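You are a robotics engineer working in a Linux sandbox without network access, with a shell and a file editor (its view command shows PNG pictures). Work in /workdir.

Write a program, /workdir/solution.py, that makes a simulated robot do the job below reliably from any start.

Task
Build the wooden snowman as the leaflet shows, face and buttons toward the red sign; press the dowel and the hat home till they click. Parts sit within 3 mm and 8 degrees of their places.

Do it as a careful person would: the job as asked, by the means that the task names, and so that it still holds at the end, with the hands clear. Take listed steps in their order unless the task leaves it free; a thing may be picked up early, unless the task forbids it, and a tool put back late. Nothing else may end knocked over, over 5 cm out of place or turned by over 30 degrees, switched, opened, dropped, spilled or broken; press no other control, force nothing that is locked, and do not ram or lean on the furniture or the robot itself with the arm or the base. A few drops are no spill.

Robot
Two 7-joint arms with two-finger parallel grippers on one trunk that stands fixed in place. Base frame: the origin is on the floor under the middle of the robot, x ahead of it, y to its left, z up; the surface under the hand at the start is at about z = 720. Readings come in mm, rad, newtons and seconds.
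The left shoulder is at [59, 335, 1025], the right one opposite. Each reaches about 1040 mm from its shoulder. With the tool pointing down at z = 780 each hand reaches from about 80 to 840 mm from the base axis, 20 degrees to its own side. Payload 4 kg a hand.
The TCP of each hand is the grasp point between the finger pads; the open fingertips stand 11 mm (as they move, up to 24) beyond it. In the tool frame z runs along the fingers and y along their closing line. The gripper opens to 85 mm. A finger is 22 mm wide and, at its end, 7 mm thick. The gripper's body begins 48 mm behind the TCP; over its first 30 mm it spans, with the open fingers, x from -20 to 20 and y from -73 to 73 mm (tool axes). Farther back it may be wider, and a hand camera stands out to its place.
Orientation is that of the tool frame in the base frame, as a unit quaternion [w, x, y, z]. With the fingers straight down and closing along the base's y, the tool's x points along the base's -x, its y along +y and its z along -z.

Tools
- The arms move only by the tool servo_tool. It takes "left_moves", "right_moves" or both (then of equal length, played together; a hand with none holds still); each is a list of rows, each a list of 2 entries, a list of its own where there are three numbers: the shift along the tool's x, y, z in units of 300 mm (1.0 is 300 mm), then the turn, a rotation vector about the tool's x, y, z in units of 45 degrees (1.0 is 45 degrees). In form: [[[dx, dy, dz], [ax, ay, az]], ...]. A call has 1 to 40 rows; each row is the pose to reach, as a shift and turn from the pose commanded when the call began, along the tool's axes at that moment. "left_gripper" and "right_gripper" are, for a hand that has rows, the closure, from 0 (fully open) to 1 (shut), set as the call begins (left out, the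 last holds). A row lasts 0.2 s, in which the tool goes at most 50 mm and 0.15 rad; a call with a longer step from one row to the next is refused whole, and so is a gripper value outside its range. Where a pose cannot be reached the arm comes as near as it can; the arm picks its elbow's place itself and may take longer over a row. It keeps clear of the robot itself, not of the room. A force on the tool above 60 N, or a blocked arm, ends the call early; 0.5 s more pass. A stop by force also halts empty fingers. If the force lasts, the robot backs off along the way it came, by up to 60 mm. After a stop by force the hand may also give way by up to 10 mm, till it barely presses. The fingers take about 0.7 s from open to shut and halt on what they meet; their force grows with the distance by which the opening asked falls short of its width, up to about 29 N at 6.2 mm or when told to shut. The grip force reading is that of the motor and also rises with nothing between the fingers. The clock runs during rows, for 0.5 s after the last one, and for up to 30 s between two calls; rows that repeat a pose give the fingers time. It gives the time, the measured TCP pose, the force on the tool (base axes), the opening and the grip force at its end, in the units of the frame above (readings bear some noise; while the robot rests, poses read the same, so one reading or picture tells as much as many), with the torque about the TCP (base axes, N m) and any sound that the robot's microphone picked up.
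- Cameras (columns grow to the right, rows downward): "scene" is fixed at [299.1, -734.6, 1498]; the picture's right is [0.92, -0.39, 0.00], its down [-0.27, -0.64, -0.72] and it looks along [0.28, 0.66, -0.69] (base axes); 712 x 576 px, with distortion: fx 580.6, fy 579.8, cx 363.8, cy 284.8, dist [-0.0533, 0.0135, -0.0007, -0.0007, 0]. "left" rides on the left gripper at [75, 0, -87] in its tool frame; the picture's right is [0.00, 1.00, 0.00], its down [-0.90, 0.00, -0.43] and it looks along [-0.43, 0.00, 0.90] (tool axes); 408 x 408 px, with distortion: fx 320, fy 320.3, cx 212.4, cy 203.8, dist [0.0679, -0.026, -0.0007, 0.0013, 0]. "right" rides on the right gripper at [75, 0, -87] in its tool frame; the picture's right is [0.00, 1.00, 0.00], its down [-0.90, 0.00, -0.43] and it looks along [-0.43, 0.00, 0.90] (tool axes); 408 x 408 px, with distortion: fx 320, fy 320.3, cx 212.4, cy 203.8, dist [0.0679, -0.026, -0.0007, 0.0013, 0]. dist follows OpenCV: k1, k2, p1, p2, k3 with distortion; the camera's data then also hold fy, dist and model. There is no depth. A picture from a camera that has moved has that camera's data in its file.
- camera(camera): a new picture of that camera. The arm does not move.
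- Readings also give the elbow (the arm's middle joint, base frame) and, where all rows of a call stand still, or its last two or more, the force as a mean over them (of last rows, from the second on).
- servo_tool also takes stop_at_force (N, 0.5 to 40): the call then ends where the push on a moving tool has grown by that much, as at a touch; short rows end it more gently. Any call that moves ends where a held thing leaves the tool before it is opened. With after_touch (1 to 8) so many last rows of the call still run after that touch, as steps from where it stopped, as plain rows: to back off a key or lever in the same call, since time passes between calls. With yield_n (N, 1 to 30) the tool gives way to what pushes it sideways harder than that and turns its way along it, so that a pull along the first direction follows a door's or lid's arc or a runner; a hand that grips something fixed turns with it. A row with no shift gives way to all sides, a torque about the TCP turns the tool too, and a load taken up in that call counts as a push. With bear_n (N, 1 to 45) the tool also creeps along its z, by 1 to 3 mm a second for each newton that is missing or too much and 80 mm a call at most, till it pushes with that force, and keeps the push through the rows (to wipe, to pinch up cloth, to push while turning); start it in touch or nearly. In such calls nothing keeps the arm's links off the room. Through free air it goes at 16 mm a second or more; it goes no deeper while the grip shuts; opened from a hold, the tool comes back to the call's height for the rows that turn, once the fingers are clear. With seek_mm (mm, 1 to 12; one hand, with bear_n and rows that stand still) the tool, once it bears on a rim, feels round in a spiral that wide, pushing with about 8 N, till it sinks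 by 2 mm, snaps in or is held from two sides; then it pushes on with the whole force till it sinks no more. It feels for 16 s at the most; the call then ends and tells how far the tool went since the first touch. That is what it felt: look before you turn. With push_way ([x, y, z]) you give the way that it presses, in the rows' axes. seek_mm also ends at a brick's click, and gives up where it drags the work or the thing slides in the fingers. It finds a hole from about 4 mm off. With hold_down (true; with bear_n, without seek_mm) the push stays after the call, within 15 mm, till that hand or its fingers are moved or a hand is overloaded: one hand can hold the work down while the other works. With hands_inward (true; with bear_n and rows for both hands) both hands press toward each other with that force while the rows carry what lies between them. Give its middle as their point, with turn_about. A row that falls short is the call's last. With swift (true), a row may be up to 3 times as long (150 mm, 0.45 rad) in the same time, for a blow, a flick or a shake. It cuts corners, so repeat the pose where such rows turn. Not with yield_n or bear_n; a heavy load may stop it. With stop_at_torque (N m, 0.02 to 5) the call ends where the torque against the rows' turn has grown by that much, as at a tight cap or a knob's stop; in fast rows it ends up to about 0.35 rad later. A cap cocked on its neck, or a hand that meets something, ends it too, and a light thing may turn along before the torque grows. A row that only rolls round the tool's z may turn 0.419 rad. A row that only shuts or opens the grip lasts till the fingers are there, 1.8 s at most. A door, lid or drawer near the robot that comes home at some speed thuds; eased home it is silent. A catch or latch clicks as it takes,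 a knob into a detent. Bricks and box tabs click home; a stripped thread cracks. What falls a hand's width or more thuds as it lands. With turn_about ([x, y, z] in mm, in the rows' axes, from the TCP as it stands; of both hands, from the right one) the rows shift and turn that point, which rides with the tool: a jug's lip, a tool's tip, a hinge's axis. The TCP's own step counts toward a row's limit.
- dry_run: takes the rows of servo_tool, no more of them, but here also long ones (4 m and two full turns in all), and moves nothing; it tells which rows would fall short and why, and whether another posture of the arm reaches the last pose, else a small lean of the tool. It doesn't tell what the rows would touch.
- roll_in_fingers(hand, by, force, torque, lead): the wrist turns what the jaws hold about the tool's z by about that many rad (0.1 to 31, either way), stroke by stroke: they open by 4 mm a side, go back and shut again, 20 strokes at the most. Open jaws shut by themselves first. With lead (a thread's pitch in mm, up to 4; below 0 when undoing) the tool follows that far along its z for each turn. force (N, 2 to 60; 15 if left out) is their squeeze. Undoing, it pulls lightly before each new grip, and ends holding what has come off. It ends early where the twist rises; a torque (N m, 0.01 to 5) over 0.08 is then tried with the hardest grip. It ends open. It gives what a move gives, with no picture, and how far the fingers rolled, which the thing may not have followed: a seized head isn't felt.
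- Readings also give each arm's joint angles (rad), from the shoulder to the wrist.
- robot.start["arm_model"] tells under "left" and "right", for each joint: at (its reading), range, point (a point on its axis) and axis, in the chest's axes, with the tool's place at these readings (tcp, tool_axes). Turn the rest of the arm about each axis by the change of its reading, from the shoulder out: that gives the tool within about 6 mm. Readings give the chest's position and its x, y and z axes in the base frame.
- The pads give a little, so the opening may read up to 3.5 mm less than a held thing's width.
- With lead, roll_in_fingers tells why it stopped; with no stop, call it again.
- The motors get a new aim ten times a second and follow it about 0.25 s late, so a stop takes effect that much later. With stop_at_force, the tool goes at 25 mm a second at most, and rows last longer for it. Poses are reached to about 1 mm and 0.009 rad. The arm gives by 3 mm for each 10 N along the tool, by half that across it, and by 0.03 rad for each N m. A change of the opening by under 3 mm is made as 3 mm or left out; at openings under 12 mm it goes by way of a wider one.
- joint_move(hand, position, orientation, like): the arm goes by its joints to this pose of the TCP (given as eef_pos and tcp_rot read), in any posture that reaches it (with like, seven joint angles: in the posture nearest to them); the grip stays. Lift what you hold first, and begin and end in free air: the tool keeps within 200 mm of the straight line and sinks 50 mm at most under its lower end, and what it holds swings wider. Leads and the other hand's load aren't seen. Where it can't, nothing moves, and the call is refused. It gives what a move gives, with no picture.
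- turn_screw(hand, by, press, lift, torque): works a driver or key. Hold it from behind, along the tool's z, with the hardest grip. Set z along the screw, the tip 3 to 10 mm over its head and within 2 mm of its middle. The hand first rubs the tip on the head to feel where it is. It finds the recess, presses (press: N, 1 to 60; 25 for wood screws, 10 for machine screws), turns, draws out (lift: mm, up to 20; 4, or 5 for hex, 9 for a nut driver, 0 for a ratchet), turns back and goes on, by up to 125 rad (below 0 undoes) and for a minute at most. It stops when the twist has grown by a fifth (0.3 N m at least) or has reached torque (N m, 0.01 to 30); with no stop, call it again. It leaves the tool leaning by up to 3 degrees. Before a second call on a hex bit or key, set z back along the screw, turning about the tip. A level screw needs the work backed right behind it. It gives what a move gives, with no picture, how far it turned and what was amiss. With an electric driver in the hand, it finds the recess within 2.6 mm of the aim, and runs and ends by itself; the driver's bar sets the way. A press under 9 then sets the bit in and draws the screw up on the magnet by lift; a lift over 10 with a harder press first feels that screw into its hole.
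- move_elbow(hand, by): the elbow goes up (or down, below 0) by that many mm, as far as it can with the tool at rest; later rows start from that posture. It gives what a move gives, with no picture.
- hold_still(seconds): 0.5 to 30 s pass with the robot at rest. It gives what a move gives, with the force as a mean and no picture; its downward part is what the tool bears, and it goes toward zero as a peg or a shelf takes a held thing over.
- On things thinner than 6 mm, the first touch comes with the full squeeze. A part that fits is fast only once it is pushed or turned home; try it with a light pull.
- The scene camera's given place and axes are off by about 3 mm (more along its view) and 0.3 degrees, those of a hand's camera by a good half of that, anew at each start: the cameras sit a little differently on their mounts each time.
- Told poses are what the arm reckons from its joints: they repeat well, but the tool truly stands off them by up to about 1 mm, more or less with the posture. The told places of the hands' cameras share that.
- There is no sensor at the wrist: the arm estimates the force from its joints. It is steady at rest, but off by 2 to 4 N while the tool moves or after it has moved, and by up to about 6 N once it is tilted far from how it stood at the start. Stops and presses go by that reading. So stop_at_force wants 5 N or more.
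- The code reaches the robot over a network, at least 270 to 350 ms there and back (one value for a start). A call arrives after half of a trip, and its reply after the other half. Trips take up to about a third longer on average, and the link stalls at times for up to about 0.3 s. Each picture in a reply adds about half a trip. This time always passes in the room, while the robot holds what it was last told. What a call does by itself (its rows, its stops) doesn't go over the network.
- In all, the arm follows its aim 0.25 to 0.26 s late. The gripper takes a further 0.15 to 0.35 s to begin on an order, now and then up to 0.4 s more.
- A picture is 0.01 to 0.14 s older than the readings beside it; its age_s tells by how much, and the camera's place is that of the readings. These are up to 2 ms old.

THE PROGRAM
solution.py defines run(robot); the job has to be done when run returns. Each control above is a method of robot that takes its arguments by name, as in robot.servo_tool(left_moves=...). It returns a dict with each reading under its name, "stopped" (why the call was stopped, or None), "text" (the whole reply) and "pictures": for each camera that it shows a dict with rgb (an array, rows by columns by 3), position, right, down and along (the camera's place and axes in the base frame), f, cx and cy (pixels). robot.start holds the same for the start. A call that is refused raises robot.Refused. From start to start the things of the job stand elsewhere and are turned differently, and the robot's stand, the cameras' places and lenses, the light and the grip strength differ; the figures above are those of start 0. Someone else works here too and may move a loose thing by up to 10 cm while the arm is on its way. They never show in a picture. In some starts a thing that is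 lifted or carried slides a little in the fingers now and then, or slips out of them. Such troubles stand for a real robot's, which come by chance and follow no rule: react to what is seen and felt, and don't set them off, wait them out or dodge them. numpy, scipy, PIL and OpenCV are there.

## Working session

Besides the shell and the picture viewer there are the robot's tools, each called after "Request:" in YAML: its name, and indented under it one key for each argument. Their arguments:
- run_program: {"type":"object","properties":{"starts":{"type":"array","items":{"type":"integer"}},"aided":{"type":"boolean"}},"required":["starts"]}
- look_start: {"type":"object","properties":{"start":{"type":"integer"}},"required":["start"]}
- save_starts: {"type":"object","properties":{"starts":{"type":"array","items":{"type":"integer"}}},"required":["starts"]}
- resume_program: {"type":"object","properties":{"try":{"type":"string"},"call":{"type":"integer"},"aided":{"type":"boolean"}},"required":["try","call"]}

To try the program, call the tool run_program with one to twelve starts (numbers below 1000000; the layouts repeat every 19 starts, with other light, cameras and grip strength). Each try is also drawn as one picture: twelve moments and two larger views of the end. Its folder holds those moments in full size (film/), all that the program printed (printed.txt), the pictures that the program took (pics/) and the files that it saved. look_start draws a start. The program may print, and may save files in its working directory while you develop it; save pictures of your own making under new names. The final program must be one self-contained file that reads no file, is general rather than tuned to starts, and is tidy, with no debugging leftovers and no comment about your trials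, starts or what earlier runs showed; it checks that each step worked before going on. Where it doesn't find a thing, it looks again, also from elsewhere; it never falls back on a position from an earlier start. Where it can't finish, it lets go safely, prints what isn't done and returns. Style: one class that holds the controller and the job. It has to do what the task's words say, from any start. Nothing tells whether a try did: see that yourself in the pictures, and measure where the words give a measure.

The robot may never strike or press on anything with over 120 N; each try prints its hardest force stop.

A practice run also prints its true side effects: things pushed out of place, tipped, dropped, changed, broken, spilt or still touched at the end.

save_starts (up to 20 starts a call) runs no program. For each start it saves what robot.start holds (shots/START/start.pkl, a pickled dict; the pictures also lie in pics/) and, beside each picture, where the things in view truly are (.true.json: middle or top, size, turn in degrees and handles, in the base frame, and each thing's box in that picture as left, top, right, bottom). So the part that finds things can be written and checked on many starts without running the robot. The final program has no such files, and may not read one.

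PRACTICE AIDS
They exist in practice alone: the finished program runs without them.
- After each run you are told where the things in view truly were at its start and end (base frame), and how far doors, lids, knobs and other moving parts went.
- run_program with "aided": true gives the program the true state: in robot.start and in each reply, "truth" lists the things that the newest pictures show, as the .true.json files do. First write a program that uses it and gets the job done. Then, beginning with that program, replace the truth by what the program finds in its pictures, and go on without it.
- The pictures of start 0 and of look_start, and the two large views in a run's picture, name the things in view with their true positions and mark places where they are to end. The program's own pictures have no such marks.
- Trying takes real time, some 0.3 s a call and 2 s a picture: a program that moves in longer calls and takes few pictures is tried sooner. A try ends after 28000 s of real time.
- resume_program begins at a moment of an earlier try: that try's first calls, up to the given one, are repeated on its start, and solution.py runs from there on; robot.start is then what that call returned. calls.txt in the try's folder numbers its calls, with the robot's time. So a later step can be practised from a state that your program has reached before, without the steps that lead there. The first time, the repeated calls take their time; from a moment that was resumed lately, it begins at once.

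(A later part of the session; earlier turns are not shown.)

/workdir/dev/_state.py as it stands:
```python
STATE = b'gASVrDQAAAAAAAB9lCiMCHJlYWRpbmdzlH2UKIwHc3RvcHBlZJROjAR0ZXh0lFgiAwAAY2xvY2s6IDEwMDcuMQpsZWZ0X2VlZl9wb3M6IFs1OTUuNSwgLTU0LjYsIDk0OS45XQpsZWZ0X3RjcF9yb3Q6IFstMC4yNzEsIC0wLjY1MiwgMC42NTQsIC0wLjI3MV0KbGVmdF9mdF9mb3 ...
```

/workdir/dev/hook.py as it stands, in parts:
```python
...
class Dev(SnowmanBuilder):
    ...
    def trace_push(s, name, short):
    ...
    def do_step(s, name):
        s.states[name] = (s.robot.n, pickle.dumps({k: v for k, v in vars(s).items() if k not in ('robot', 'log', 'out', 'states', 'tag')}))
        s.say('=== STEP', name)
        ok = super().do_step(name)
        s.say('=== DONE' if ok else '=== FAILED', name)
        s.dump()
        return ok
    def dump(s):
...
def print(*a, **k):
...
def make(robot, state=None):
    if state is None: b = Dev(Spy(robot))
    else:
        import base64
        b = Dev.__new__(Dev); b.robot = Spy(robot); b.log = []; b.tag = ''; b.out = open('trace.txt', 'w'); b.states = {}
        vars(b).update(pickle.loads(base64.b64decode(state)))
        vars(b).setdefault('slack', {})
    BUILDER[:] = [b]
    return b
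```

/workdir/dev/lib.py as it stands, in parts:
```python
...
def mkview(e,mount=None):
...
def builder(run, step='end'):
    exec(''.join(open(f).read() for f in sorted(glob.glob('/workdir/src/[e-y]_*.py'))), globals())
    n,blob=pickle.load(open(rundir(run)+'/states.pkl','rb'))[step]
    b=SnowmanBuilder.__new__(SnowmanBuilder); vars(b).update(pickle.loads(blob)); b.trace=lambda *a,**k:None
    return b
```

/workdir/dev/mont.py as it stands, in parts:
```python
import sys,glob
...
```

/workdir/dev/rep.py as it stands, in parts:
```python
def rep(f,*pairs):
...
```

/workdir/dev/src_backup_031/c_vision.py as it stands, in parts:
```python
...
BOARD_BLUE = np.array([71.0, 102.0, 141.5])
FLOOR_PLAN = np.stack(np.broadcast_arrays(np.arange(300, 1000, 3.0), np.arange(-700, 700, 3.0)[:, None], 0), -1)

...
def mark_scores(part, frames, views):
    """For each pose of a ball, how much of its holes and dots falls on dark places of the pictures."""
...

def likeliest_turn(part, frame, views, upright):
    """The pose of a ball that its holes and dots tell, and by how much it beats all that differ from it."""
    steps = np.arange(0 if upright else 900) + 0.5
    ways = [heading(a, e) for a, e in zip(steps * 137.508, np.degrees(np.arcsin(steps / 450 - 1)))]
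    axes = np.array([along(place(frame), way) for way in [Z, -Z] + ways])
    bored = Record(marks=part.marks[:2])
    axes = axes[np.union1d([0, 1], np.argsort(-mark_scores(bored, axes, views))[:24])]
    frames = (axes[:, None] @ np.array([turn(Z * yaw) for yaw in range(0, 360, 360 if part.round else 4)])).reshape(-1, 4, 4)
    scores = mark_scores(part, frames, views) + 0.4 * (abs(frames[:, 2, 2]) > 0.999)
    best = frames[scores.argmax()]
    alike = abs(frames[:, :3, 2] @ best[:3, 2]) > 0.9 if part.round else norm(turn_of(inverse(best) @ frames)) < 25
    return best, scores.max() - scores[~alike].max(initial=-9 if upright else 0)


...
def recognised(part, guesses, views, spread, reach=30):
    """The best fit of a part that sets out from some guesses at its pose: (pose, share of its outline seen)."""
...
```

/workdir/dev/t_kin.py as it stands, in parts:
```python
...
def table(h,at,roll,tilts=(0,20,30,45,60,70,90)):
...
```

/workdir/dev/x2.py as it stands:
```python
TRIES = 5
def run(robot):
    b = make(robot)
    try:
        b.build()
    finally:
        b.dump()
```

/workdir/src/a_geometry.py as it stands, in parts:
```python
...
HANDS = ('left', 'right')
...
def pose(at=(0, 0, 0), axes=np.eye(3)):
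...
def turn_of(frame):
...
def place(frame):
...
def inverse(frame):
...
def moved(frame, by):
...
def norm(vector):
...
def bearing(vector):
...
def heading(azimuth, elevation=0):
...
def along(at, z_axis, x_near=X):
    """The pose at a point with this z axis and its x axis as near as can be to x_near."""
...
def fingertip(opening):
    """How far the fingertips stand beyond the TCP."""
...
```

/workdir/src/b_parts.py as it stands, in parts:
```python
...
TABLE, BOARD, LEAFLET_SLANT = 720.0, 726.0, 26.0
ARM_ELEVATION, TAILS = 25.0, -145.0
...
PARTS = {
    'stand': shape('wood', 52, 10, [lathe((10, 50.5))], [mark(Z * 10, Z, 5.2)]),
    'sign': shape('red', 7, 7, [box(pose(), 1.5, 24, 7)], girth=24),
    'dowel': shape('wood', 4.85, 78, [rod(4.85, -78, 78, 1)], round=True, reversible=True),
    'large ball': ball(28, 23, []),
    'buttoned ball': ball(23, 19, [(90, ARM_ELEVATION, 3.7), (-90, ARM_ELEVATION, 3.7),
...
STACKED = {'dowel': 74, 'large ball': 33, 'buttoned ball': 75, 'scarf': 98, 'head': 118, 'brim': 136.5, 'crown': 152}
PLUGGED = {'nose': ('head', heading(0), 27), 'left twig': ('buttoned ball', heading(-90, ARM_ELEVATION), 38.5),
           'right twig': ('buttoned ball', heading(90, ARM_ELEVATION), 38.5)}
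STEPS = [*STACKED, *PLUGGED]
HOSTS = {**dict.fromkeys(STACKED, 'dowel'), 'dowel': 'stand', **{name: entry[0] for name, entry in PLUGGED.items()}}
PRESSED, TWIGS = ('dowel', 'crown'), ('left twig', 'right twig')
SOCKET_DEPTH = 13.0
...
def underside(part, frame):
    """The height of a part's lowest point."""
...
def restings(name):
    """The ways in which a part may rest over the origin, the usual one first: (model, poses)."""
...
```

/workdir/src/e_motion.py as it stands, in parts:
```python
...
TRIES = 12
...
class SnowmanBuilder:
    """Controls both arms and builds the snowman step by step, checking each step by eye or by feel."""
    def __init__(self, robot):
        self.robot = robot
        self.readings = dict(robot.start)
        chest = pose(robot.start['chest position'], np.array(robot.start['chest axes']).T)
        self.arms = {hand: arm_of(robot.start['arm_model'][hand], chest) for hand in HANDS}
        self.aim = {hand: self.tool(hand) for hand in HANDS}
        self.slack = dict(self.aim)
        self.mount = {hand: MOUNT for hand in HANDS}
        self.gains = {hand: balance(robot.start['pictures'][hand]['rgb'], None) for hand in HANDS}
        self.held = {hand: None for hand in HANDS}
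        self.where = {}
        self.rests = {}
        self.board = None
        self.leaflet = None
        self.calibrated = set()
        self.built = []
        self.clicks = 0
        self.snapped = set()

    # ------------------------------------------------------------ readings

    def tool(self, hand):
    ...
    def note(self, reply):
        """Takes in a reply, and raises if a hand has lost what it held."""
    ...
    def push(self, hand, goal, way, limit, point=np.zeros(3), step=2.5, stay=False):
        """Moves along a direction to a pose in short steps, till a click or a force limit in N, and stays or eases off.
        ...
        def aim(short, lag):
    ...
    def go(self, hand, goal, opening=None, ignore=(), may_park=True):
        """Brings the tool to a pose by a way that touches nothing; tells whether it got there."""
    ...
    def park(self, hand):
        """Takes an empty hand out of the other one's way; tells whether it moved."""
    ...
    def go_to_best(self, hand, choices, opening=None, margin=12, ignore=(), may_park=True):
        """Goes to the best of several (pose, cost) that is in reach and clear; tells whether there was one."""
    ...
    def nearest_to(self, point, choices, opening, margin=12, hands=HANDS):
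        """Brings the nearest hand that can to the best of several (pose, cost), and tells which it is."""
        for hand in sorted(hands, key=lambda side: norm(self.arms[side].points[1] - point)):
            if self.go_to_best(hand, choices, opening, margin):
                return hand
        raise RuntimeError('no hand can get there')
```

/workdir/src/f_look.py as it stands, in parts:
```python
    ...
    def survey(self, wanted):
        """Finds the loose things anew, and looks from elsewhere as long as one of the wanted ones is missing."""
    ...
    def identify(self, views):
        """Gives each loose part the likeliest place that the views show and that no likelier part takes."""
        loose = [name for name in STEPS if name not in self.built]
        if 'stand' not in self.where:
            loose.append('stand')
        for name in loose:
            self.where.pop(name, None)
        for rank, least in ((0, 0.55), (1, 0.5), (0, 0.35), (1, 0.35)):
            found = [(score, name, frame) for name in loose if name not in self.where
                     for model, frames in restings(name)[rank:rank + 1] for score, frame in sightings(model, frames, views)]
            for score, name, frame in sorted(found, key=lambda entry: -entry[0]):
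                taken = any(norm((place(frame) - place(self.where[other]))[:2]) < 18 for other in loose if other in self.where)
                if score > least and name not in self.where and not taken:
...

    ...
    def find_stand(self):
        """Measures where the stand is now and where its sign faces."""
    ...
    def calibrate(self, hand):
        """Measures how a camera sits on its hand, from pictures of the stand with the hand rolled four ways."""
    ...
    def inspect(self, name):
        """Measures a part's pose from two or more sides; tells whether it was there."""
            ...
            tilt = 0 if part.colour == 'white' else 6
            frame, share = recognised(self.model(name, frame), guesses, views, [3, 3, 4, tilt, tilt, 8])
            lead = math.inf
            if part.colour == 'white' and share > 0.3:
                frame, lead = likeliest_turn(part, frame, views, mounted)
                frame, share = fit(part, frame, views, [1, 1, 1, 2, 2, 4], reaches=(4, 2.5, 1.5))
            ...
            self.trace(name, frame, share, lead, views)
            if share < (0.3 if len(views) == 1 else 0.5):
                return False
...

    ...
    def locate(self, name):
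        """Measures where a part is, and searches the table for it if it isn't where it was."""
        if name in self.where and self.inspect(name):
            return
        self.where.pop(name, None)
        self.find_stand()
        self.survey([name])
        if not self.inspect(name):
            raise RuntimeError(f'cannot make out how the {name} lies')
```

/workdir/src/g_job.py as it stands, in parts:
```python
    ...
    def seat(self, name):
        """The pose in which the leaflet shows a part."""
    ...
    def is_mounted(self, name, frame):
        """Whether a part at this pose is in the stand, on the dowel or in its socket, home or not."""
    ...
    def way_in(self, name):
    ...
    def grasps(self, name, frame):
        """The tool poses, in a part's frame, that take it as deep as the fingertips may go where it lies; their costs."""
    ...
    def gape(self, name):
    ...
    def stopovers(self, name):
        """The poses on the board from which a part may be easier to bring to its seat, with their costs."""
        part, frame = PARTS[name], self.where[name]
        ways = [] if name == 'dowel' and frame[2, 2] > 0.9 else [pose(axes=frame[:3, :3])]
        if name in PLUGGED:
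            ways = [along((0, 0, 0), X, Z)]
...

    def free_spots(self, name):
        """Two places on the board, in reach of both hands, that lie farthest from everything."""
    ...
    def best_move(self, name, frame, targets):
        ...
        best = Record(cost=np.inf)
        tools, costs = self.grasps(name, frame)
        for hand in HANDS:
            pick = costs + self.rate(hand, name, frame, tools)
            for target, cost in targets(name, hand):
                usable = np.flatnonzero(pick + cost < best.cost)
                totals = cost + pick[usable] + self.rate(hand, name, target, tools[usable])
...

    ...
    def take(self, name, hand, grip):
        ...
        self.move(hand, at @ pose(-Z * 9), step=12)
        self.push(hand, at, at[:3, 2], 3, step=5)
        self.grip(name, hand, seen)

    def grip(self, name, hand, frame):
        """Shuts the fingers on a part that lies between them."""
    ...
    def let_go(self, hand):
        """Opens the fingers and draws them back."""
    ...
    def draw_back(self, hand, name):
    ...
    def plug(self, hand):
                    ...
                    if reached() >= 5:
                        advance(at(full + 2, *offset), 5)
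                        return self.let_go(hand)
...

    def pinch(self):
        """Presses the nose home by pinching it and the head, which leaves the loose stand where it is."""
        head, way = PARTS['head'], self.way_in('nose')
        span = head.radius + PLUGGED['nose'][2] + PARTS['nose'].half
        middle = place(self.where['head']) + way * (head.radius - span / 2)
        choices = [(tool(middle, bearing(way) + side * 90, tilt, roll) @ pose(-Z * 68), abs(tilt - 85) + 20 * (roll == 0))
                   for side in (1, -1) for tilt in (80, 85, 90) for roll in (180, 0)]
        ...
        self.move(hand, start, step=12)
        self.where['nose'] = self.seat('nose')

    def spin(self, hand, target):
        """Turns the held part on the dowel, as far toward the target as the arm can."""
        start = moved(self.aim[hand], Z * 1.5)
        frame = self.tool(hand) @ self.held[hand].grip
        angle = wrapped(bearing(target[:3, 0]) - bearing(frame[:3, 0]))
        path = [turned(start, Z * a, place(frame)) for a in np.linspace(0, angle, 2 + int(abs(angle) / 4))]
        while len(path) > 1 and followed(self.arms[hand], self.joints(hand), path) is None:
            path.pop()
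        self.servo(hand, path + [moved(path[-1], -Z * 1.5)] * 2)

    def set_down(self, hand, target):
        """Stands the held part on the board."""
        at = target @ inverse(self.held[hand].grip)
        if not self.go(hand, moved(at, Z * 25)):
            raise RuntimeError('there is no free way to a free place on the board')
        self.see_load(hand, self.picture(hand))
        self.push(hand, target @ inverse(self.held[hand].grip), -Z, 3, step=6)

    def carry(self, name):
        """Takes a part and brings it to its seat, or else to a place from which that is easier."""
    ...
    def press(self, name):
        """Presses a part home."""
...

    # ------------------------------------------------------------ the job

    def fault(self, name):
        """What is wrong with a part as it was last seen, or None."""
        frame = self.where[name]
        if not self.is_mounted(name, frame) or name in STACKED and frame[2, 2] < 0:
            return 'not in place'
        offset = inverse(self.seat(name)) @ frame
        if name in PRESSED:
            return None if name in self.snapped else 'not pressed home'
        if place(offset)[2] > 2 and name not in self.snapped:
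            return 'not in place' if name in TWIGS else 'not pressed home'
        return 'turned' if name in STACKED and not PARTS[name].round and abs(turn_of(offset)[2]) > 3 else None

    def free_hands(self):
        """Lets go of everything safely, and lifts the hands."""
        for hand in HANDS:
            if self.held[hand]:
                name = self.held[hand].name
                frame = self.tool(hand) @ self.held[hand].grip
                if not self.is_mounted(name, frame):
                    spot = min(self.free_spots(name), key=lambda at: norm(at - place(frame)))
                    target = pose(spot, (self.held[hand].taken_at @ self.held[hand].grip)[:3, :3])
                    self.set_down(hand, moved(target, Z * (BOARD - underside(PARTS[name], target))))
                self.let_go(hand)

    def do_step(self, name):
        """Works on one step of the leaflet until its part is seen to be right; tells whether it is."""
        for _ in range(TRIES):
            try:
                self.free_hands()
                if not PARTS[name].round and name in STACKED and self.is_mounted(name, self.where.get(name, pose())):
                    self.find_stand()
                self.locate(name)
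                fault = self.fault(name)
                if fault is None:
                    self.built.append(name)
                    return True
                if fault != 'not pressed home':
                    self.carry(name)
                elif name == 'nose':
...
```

View /workdir/v/leaf1.png

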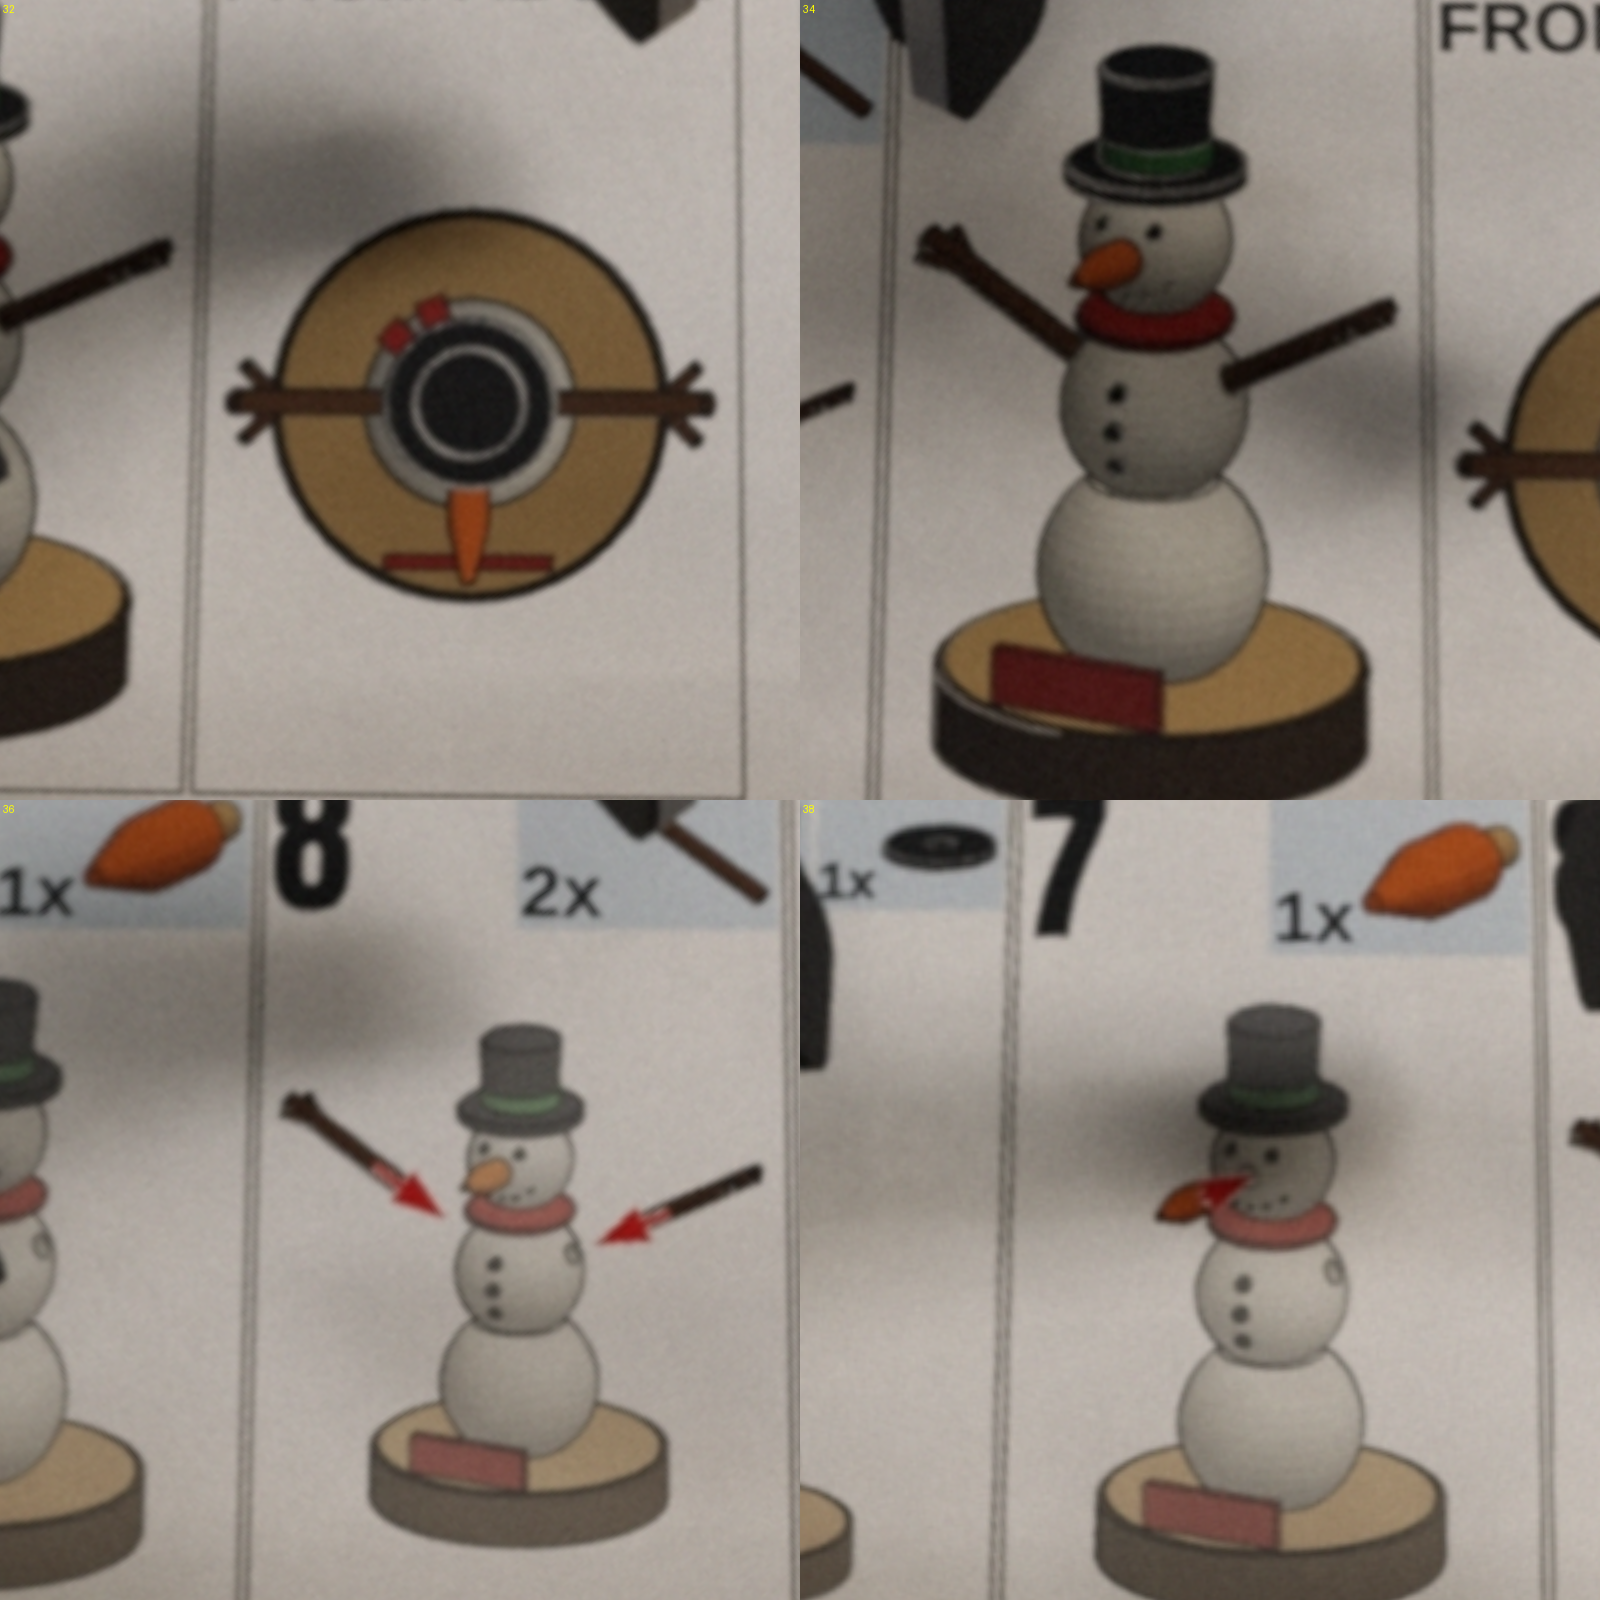

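```bash
cd /workdir && cp -r src dev/src_backup_038 && python - <<'E'
exec(open('dev/rep.py').read())
rep('b_parts.py',("heading(-90, ARM_ELEVATION), 38.5)","heading(-90, ARM_ELEVATION), 40)"),("heading(90, ARM_ELEVATION), 38.5)","heading(90, ARM_ELEVATION), 40)"))
rep('e_motion.py',
("""        self.snapped = set()
""","""        self.snapped = set()
        self.tried = []
"""),
("""        \"\"\"Brings the nearest hand that can to the best of several (pose, cost), and tells which it is.\"\"\"
        for hand in sorted(hands, key=lambda side: norm(self.arms[side].points[1] - point)):
            if self.go_to_best(hand, choices, opening, margin):""",
"""        \"\"\"Brings the nearest empty hand that can to the best of several (pose, cost), and tells which it is.\"\"\"
        for hand in sorted(hands, key=lambda side: norm(self.arms[side].points[1] - point)):
            if not self.held[hand] and self.go_to_best(hand, choices, opening, margin):"""))
rep('f_look.py',
("""        for name in loose:
            if name in STACKED and name in self.where and 'stand' in self.where \\
                    and norm((place(self.where[name]) - place(self.where['stand']))[:2]) < 35:
                self.where[name] = self.seat(name)
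""",""),
("""        \"\"\"Measures where a part is, and searches the table for it if it isn't where it was.\"\"\"
        if name in self.where and self.inspect(name):
            return
        self.where.pop(name, None)
        self.find_stand()
        self.survey([name])
        if not self.inspect(name):
            raise RuntimeError(f'cannot make out how the {name} lies')""",
"""        \"\"\"Measures where a part is: where it was, or else on the snowman, or else anywhere on the table.\"\"\"
        if name in self.where and self.inspect(name):
            return
        self.find_stand()
        self.where[name] = self.seat(name)
        if self.inspect(name):
            return
        if name not in self.built:
            self.survey([name])
            if self.inspect(name):
                return
        raise RuntimeError(f'cannot make out how the {name} lies')"""))
rep('g_job.py',
("""        tools, costs = self.grasps(name, frame)
        for hand in HANDS:""",
"""        tools, costs = self.grasps(name, frame)
        for earlier in self.tried if len(tools) else ():
            offsets = inverse(earlier) @ frame @ tools
            costs = costs + 25 * (norm(place(offsets)) + norm(turn_of(offsets)) < 25)
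        for hand in HANDS:"""),
("""        part, frame = PARTS[name], self.where[name]
        if not self.go(hand, frame @ inverse(grip) @ pose(-Z * 50), self.gape(name)):""",
"""        part, frame = PARTS[name], self.where[name]
        self.tried.append(frame @ inverse(grip))
        if not self.go(hand, self.tried[-1] @ pose(-Z * 50), self.gape(name)):"""),
("""        self.push(hand, at, at[:3, 2], 3, step=5)
        self.grip(name, hand, seen)""",
"""        if self.push(hand, at, at[:3, 2], 3, step=5) > 4:
            self.draw_back(hand, name)
            raise RuntimeError(f'the fingers met something on their way to the {name}')
        self.grip(name, hand, seen)"""),
("""                        advance(at(full + 2, *offset), 5)""","""                        advance(at(full + 1, *offset), 4)"""),
("""        head, way = PARTS['head'], self.way_in('nose')
        span = head.radius + PLUGGED['nose'][2] + PARTS['nose'].half
        middle = place(self.where['head']) + way * (head.radius - span / 2)
""","""        way = self.way_in('nose')
        back = place(self.where['head']) + way * PARTS['head'].radius
        span, now = ((back - place(frame)) @ way + PARTS['nose'].half for frame in (self.seat('nose'), self.where['nose']))
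        middle = back - way * now / 2
"""),
("""        self.where['nose'] = self.seat('nose')
""","""        self.where['nose'] = self.seat('nose')

    def press_twigs(self):
        \"\"\"Presses both twigs home at once, each hand bearing the other one's push.\"\"\"
        twigs, end = dict(zip(HANDS, TWIGS)), pose(Z * PARTS['left twig'].half)
        for hand, name in twigs.items():
            at = tool(place(self.where[name] @ end), bearing(self.way_in(name)), 90 - ARM_ELEVATION, 180)
            self.nearest_to(place(at), [(at @ pose(-Z * (fingertip(0) + 15)), 0)], 0, 5, [hand])

        def advance(shifts):
            rows = [[[0, 0, shift / 300], [0, 0, 0]] for shift in shifts]
            self.note(self.robot.servo_tool(left_moves=rows, right_moves=rows))
            self.aim = {hand: self.tool(hand) for hand in HANDS}
        advance([5, 10, *range(12, 27), 26, 26])
        short = sum((place(self.seat(name) @ end) - place(self.tool(hand) @ pose(Z * fingertip(0)))) @ self.way_in(name)
                    for hand, name in twigs.items())
        self.trace_push('twigs', short)
        if -4 < short < 2:
            self.snapped.update(TWIGS)
        advance([*range(-1, -15, -2), -20, -35, -50, -50])
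"""),
("""        start = moved(self.aim[hand], Z * 1.5)
""","""        lift = Z * (0 if 'crown' in self.built else 1.5)
        start = moved(self.aim[hand], lift)
"""),
("[moved(path[-1], -Z * 1.5)] * 2","[moved(path[-1], -lift)] * 2"))
s=open('src/g_job.py').read()
i=s.index("    # ------------------------------------------------------------ the job")
s=s[:i]+'''    # ------------------------------------------------------------ the job

    def remedy(self, name):
        """What has to be done about a part as it was last seen, or None if it is right."""
        frame = self.where[name]
        if not self.is_mounted(name, frame) or name in STACKED and frame[2, 2] < 0:
            self.snapped.discard(name)
            return self.carry
        offset = inverse(self.seat(name)) @ frame
        proud, aside, twist = place(offset)[2], norm(place(offset)[:2]), abs(turn_of(offset)[2])
        if name == 'nose':
            return self.pinch if name not in self.snapped or proud > 3.5 else None
        if name in TWIGS:
            both = all(twig in self.where and self.is_mounted(twig, self.where[twig]) for twig in TWIGS)
            return self.carry if proud > 6 else self.press_twigs if both and name not in self.snapped else None
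        if name in PRESSED:
            return self.press if name not in self.snapped or name == 'crown' and aside > 2 else None
        if proud > 2 and name not in self.built:
            return self.press
        return self.carry if not PARTS[name].round and twist > (5.5 if name in self.built else 3) else None

    def free_hands(self):
        """Puts down whatever the hands hold."""
        for hand, load in self.held.items():
            if load:
                frame = self.tool(hand) @ load.grip
                if not self.is_mounted(load.name, frame):
                    spot = min(self.free_spots(load.name), key=lambda at: norm(at - place(frame)))
                    target = pose(spot, (load.taken_at @ load.grip)[:3, :3])
                    self.set_down(hand, moved(target, Z * (BOARD - underside(PARTS[load.name], target))))
                self.let_go(hand)

    def do_step(self, name):
        """Works on one step of the leaflet until its part is seen to be right; tells whether it is."""
        troubled = False
        self.tried.clear()
        for _ in range(TRIES):
            try:
                self.free_hands()
                if troubled or name in FACING and name not in self.built and self.is_mounted(name, self.where.get(name, pose())):
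                    self.find_stand()
                troubled = False
                self.locate(name)
                remedy = self.remedy(name)
                if remedy is None:
                    self.built.add(name)
                    return True
                remedy(name)
            except RuntimeError as trouble:
                print(f'{name}: {trouble}')
                troubled = True
        return False

    def prepare(self):
        """Finds the things and gets to know the cameras; tells whether it could."""
        for _ in range(4):
            try:
                self.survey(['stand'])
                for hand in HANDS:
                    if hand not in self.calibrated:
                        self.calibrate(hand)
                return True
            except RuntimeError as trouble:
                print(trouble)
                self.where.clear()
        return False

    def review(self):
        """Looks the snowman over and rights what has turned, leans or has come loose; tells what stays wrong."""
        with contextlib.suppress(RuntimeError):
            self.find_stand()
        wrong = [name for name in (*FACING, 'crown') if not self.do_step(name)]
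        for name in PLUGGED:
            self.built.discard(name)
            if not self.do_step(name):
                wrong.append(name)
        return wrong

    def build(self):
        undone = list(STEPS)
        if self.prepare():
            undone = list(itertools.dropwhile(self.do_step, STEPS)) or self.review()
        with contextlib.suppress(RuntimeError):
            self.free_hands()
        for hand in HANDS:
            self.park(hand)
        print('Not done: ' + ', '.join(undone) if undone else 'The snowman is built.')
'''
s=s.replace("def pinch(self):","def pinch(self, name):").replace("def press_twigs(self):","def press_twigs(self, name):")
open('src/g_job.py','w').write(s)
rep('e_motion.py',("self.built = []","self.built = set()"))
rep('b_parts.py',("PRESSED, TWIGS = ('dowel', 'crown'), ('left twig', 'right twig')","PRESSED, FACING, TWIGS = ('dowel', 'crown'), ('buttoned ball', 'scarf', 'head'), ('left twig', 'right twig')"))
E
cat > src/z_run.py <<'E'


def run(robot):
    SnowmanBuilder(robot).build()
E
grep -n "def pinch" -A22 src/g_job.py; python dev/fits.py 32 twig 90 125
```

```text
326:    def pinch(self, name):
327-        """Presses the nose home by pinching it and the head, which leaves the loose stand where it is."""
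328-        way = self.way_in('nose')
329-        back = place(self.where['head']) + way * PARTS['head'].radius
330-        span, now = ((back - place(frame)) @ way + PARTS['nose'].half for frame in (self.seat('nose'), self.where['nose']))
331-        middle = back - way * now / 2
332-        choices = [(tool(middle, bearing(way) + side * 90, tilt, roll) @ pose(-Z * 68), abs(tilt - 85) + 20 * (roll == 0))
333-                   for side in (1, -1) for tilt in (80, 85, 90) for roll in (180, 0)]
334-        hand = self.nearest_to(middle, choices, FULL_OPENING)
335-        start = self.aim[hand]
336-        self.move(hand, start @ pose(Z * 60), step=10)
337-        self.set_opening(hand, span - 5)
338-        self.trace_push('nose', self.opening(hand))
339-        if span - 3 < self.opening(hand) < span + 0.8:
340-            self.snapped.add('nose')
341-        self.set_opening(hand, FULL_OPENING)
342-        self.move(hand, start, step=12)
343-        self.where['nose'] = self.seat('nose')
344-
345-    def press_twigs(self, name):
346-        """Presses both twigs home at once, each hand bearing the other one's push."""
347-        twigs, end = dict(zip(HANDS, TWIGS)), pose(Z * PARTS['left twig'].half)
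348-        for hand, name in twigs.items():
7
```

```bash
cd /workdir && python - <<'E'
exec(open('dev/rep.py').read())
s=open('src/g_job.py').read()
i=s.index("    def remedy(self, name):"); j=s.index("    def free_hands(self):")
s=s[:i]+'''    def amend(self, name):
        """Does the next thing that a part needs as it was last seen; tells whether it needed anything."""
        frame = self.where[name]
        offset = inverse(self.seat(name)) @ frame
        proud, aside, twist = place(offset)[2], norm(place(offset)[:2]), abs(turn_of(offset)[2])
        if not self.is_mounted(name, frame) or offset[2, 2] < 0 or name in TWIGS and proud > 6:
            self.snapped.discard(name)
            self.carry(name)
        elif name == 'nose' and (name not in self.snapped or proud > 3.5):
            self.pinch()
        elif name == TWIGS[-1] and not self.snapped.issuperset(TWIGS):
            self.press_twigs()
        elif name in PRESSED and name not in self.snapped or name == 'crown' and aside > 2:
            self.press(name)
        elif name in STACKED and name not in (*PRESSED, *self.built) and proud > 2:
            self.press(name)
        elif name in FACING and twist > (5.5 if name in self.built else 3):
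            self.carry(name)
        else:
            return False
        return True

'''+s[j:]
s=s.replace("def pinch(self, name):","def pinch(self):").replace("def press_twigs(self, name):","def press_twigs(self):")
open('src/g_job.py','w').write(s)
rep('g_job.py',("""                remedy = self.remedy(name)
                if remedy is None:
                    self.built.add(name)
                    return True
                remedy(name)
""","""                if not self.amend(name):
                    self.built.add(name)
                    return True
"""),
("for name in (*FACING, 'crown') if","for name in ('buttoned ball', 'head', 'crown') if"))
rep('c_vision.py',
('''def likeliest_turn(part, frame, views, upright):
    """The pose of a ball that its holes and dots tell, and by how much it beats all that differ from it."""
    steps = np.arange(0 if upright else 900) + 0.5
    ways = [heading(a, e) for a, e in zip(steps * 137.508, np.degrees(np.arcsin(steps / 450 - 1)))]
    axes = np.array([along(place(frame), way) for way in [Z, -Z] + ways])
    bored = Record(marks=part.marks[:2])
    axes = axes[np.union1d([0, 1], np.argsort(-mark_scores(bored, axes, views))[:24])]
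''','''def likeliest_turn(part, frame, views, ways):
    """The pose of a ball, its bore along one of these ways, that its marks tell; and its lead over all others."""
    axes = np.array([along(place(frame), way) for way in ways])
    bores = mark_scores(Record(marks=part.marks[:2]), axes, views) + 99 * (abs(axes[:, 2, 2]) == 1)
    axes = axes[np.argsort(-bores)[:26]]
'''),
("scores[~alike].max(initial=-9 if upright else 0)","scores[~alike].max(initial=0 if len(ways) > 2 else -9)"),
("FLOOR_PLAN = np","ALL_WAYS = [Z, -Z] + [heading(k * 137.508, math.degrees(math.asin(k / 450 - 1))) for k in np.arange(900) + 0.5]\nFLOOR_PLAN = np"))
rep('f_look.py',("likeliest_turn(part, frame, views, mounted)","likeliest_turn(part, frame, views, ALL_WAYS[:1 if name in self.built else 2 if mounted else None])"))
E
sed -i "s/abs(axes\[:, 2, 2\]) == 1/abs(axes[:, 2, 2]) > 0.9999/" src/c_vision.py; dev/tr.sh 32 2 | sed -n '/9[0-9] /,/12[5-9] /p' | head -40
```

```text
[2 632s] inspect nose l 1 [535.1 203.6 741.5] az -0.8 tilt 88.4 s0.99 err [0.1 -1.4 -0.5] yaw -0.8 tt 0
[4 636s] inspect nose l 2 [535.1 203.7 741.8] az 22.2 tilt 89.5 s0.99 err [0.1 -1.3 -0.2] yaw -0.2 tt 0
[4 636s] PLAN nose right cost 26 pick az -0 tilt 27 camaz 180 put az -1 tilt 27 camaz 179 [569. -62. 854.] yaw -97 grip [-18.6 0. 25.2]
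[9 654s] take nose r 1 [534.9 204.8 742.] az -0.3 tilt 90.0 s1.00 err [-0.1 -0.2 0.] yaw -0.3 tt 0
[15 662s] see_load nose r 1 [535. 204.8 766.6] az -0.3 tilt 90.0 s0.00 err [0. -0.2 0.6] yaw -0.3 tt 0
[17 667s] see_load nose r 1 [546.8 -25.5 893.9] az 17.4 tilt 89.9 s0.00 err [-0.2 0.5 -0.1] yaw -0.2 tt 0
[17 667s] sight stand r 1 [595.2 -63.7 736.] az 179.4 tilt 0.0 s1.00 err [-0.8 0.3 0.] yaw -0.6 tt 0
[17 667s] sight head r 1 [595.9 -63.4 854.] az 178.5 tilt 0.2 s0.81 err [-0.1 -0.4 0.] yaw -0.5 tt 0
[23 681s] see_load nose l 1 [543.4 -61.7 853.8] az 171.6 tilt 90.3 s0.98 err [0.4 0.3 -0.2] yaw 0.4 tt 0
[23 681s] watch head l 1 [595.5 -63.4 853.5] az 178.5 tilt 0.2 s0.96 err [-0.5 -0.4 -0.5] yaw -0.5 tt 0
[28 687s] see_load nose l 1 [554.8 -62.5 853.6] az 121.9 tilt 90.0 s1.00 err [-0.2 0.5 -0.4] yaw 0.4 tt 0
[28 687s] watch head l 1 [595.6 -63.4 853.6] az 178.5 tilt 0.2 s0.95 err [-0.4 -0.4 -0.4] yaw -0.5 tt 0
[28 687s] pushed nose short 1.9 clicks 2
[32 692s] see_load nose l 1 [562.4 -62.2 853.9] az 172.2 tilt 90.4 s0.97 err [0.4 -0.2 -0.1] yaw 0.4 tt 1
[32 692s] watch head l 1 [595.6 -63.4 853.6] az 178.5 tilt 0.2 s0.96 err [-0.4 -0.4 -0.4] yaw -0.5 tt 0
[32 692s] pushed nose short -5.7 clicks 2
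[40 701s] see_load nose l 1 [569.9 -62.5 853.5] az 16.8 tilt 89.5 s0.88 err [-0.1 -0.5 -0.5] yaw -0.6 tt 0
[40 701s] watch head l 1 [597.8 -63.4 853.8] az 178.5 tilt 0.3 s0.92 err [-1.2 -0.4 -0.2] yaw -0.5 tt 1
[40 701s] pushed nose short -11.0 clicks 2
[46 713s] inspect nose r 1 [570.6 -62.3 853.7] az 33.1 tilt 89.8 s0.94 err [0.6 0.7 -0.3] yaw -0.3 tt 1
[49 723s] inspect nose r 2 [570.2 -62.4 854.6] az 99.0 tilt 90.3 s0.93 err [0.2 0.6 0.6] yaw 0.2 tt 1
[49 723s] === DONE nose
[49 723s] === STEP left twig
[51 727s] inspect left twig l 1 [515. 296.3 742.] az 8.3 tilt 90.1 s0.81 err [-0. -0.7 -0.] yaw -0.1 tt 0
[53 730s] inspect left twig l 2 [514.9 296.3 741.7] az 171.5 tilt 90.0 s0.90 err [-0.1 -0.7 -0.3] yaw -0.1 tt 0
[53 730s] PLAN left twig left cost 23 pick az -90 tilt 62 camaz -90 put az -91 tilt 37 camaz -91 [597. -27. 827.] yaw -91 grip [-8. 0. 22.8]
[57 747s] take left twig l 1 [514.7 296.6 742.] az 89.9 tilt 90.0 s0.87 err [-0.3 -0.4 -0.] yaw -0.1 tt 0
[63 755s] see_load left twig l 1 [514.6 296.5 767.1] az 89.7 tilt 90.6 s1.00 err [-0.4 -0.5 0.1] yaw -0.2 tt 0
[66 765s] see_load left twig l 1 [596.6 8.4 840.4] az -90.7 tilt 67.3 s0.85 err [-1.4 -0.6 1.4] yaw -0.4 tt 25
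[66 765s] sight stand l 1 [596.8 -64.5 736.] az 179.4 tilt 0.0 s1.00 err [-1.2 -0.5 -0.] yaw -0.6 tt 0
[66 765s] sight buttoned ball l 1 [597.1 -64.1 811.] az 179.7 tilt 0.4 s0.96 err [-0.9 -1.1 0.] yaw 0.7 tt 0
[74 785s] see_load left twig r 1 [598.1 5.5 844.3] az -90.3 tilt 61.4 s0.88 err [0.1 6.5 5.3] yaw -2.4 tt 28
[74 785s] watch buttoned ball r 1 [597.1 -64. 811.6] az 179.7 tilt 0.1 s0.87 err [-0.9 -1. 0.6] yaw 0.7 tt 0
[78 790s] see_load left twig r 1 [609.8 -34.7 843.2] az -106.5 tilt 87.2 s0.67 err [11.8 -15.7 12.2] yaw -1.7 tt 24
[78 790s] watch buttoned ball r 1 [597.1 -64.2 811.7] az 179.7 tilt 0.1 s0.69 err [-0.9 -1.2 0.7] yaw 1.7 tt 0
[78 790s] pushed left twig short -14.9 clicks 2
[79 790s] see_load left twig r 1 [609.8 -33.9 843.3] az -102.7 tilt 86.4 s0.59 err [11.8 -14.9 12.3] yaw -1.7 tt 24
[79 790s] watch buttoned ball r 1 [597.1 -64.2 811.8] az 179.7 tilt 0.0 s0.67 err [-0.9 -1.2 0.8] yaw 1.7 tt 0
[79 790s] pushed left twig short -14.2 clicks 2
[85 800s] see_load left twig r 1 [600.9 -45.2 842.3] az -95.2 tilt 86.0 s0.85 err [15.9 -32.2 20.3] yaw -1.4 tt 16
```

View /workdir/v/a.png

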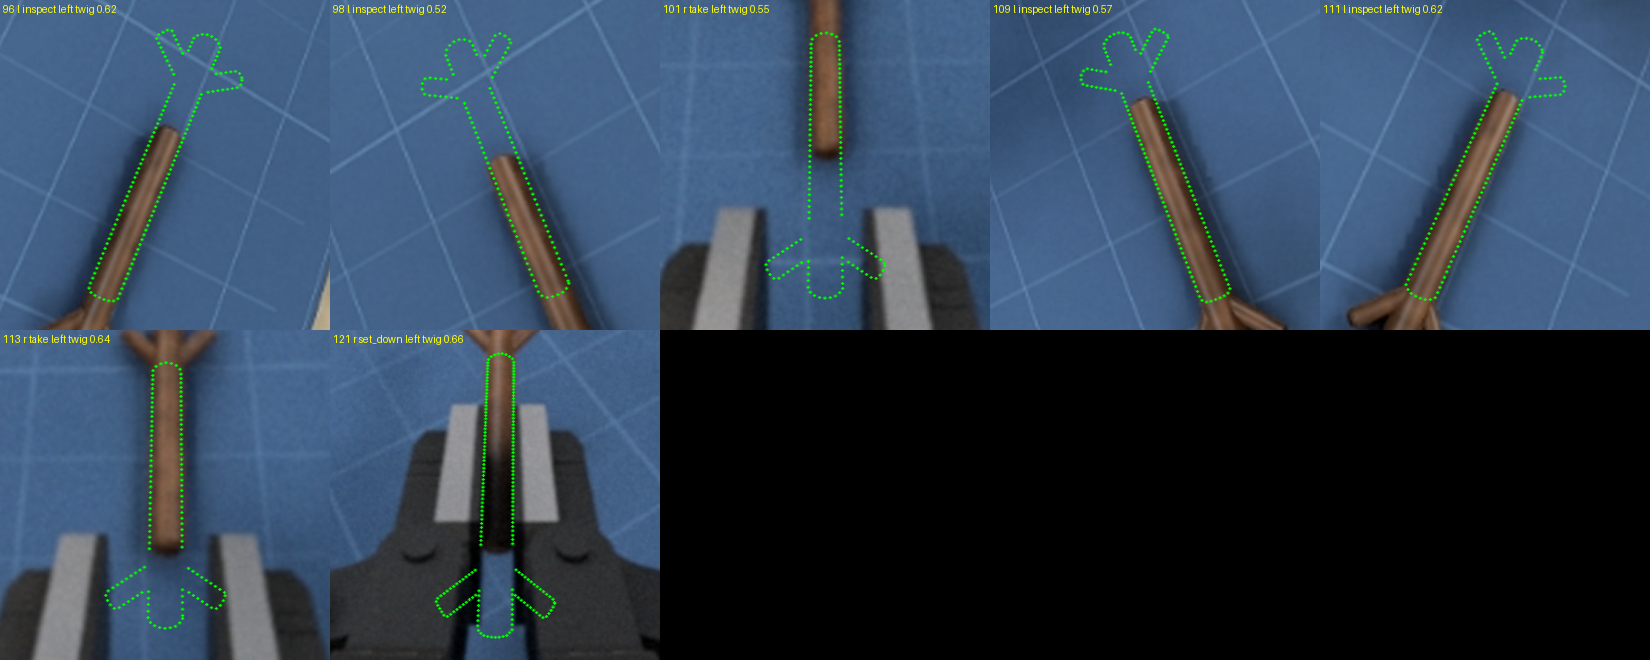

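```bash
cd /workdir && cat > dev/t_twig.py <<'E'
exec(open('/workdir/dev/lib.py').read())
L=load('32'); E={e['n']:e for e in L}
for pair in ((96,98),(109,111)):
    name='left twig'; frame=E[pair[0]]['where'][name]
    guesses=[pose(place(frame), way[:3,:3]) for _,ways in restings(name) for way in ways]
    for reach in (30,60,80):
        for k in (1,2):
            V=[mkview(E[n]) for n in pair[:k]]
            t0=time.time(); f,s=recognised(PARTS[name],guesses,V,[3,3,4,6,6,8],reach)
            print(pair,reach,k,place(f).round(1),round(bearing(f[:3,2])),round(s,2),[ (t['centre'],t['yaw']) for t in E[pair[0]]['truth'] if 'twig' in t['name']],f'{time.time()-t0:.1f}')
E
python dev/t_twig.py
```

```text
(96, 98) 30 1 [491.8  95.1 747.4] -90 0.62 [([487.0, 112.0, 729.0], 89.0), ([525.0, -397.0, 742.0], -90.0)] 0.5
(96, 98) 30 2 [485.   80.1 728.8] -92 0.53 [([487.0, 112.0, 729.0], 89.0), ([525.0, -397.0, 742.0], -90.0)] 0.9
(96, 98) 60 1 [491.7 113.8 746.3] 90 0.79 [([487.0, 112.0, 729.0], 89.0), ([525.0, -397.0, 742.0], -90.0)] 0.2
(96, 98) 60 2 [485.8 111.8 729.3] 89 0.85 [([487.0, 112.0, 729.0], 89.0), ([525.0, -397.0, 742.0], -90.0)] 0.5
(96, 98) 80 1 [490.7 114.5 743.1] 86 0.81 [([487.0, 112.0, 729.0], 89.0), ([525.0, -397.0, 742.0], -90.0)] 0.4
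(96, 98) 80 2 [485.8 112.  729.3] 89 0.83 [([487.0, 112.0, 729.0], 89.0), ([525.0, -397.0, 742.0], -90.0)] 0.8
(109, 111) 30 1 [484.8  97.7 732.4] -92 0.57 [([487.0, 114.0, 729.0], 89.0), ([525.0, -397.0, 742.0], -90.0)] 0.5
(109, 111) 30 2 [485.8  98.7 729.3] -91 0.62 [([487.0, 114.0, 729.0], 89.0), ([525.0, -397.0, 742.0], -90.0)] 0.9
(109, 111) 60 1 [485.9 114.5 730.1] 89 0.91 [([487.0, 114.0, 729.0], 89.0), ([525.0, -397.0, 742.0], -90.0)] 0.3
(109, 111) 60 2 [486.1 114.3 729.4] 89 0.92 [([487.0, 114.0, 729.0], 89.0), ([525.0, -397.0, 742.0], -90.0)] 0.5
(109, 111) 80 1 [485.9 114.5 730.2] 89 0.92 [([487.0, 114.0, 729.0], 89.0), ([525.0, -397.0, 742.0], -90.0)] 0.5
(109, 111) 80 2 [486.2 114.4 729.4] 88 0.92 [([487.0, 114.0, 729.0], 89.0), ([525.0, -397.0, 742.0], -90.0)] 1.0
```

```bash
cd /workdir && python - <<'E'
exec(open('dev/rep.py').read())
rep('f_look.py',
("guesses, views, [3, 3, 4, tilt, tilt, 8])","guesses, views, [3, 3, 4, tilt, tilt, 8],\n                                      70 if name in TWIGS and not mounted else 30)"),
("(0.3 if len(views) == 1 else 0.5)","(0.3 if len(views) == 1 else 0.65 if name in TWIGS else 0.5)"))
rep('/workdir/dev/hook.py',("        vars(b).setdefault('slack', {})\n","        b.built = set(b.built); vars(b).setdefault('tried', [])\n"),
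("s.states[name] = (s.robot.n,","s.states[name + \"'\" * (name in s.states)] = (s.robot.n,"))
rep('/workdir/dev/lib.py',("b.trace=lambda *a,**k:None","b.trace=lambda *a,**k:None; b.built=set(b.built); vars(b).setdefault('tried',[])"))
E
cat > dev/x6.py <<'E'
TRIES = 6
def run(robot):
    b = make(robot, STATE)
    try:
        print(list(itertools.dropwhile(b.do_step, [n for n in STEPS if n not in b.built])) or b.review())
    finally:
        b.dump()
E
sed -i 's/TRIES = 5/TRIES = 7/' dev/x2.py; python dev/t_steady.py | head -3; dev/build.sh dev/x2.py
```

```text
595 -115 right 67 pick az 0 tilt 45 camaz 180 put az -0 tilt 45 camaz 180 [500.   20.  731.5] 180 1.6s
595 -115 right 30 pick az -0 tilt 5 camaz 180 put az 83 tilt 60 camaz 175 [ 567.95 -114.08  854.  ] 179 0.1s
    240/60/180:g27c27r0.2 255/60/180:g26c27r0.8 270/60/180:g26c27r1.1 285/60/180:g26c27r0.9 285/45/180:g25c27r1.0 300/45/180:g25c27r0.9
1851 solution.py
```

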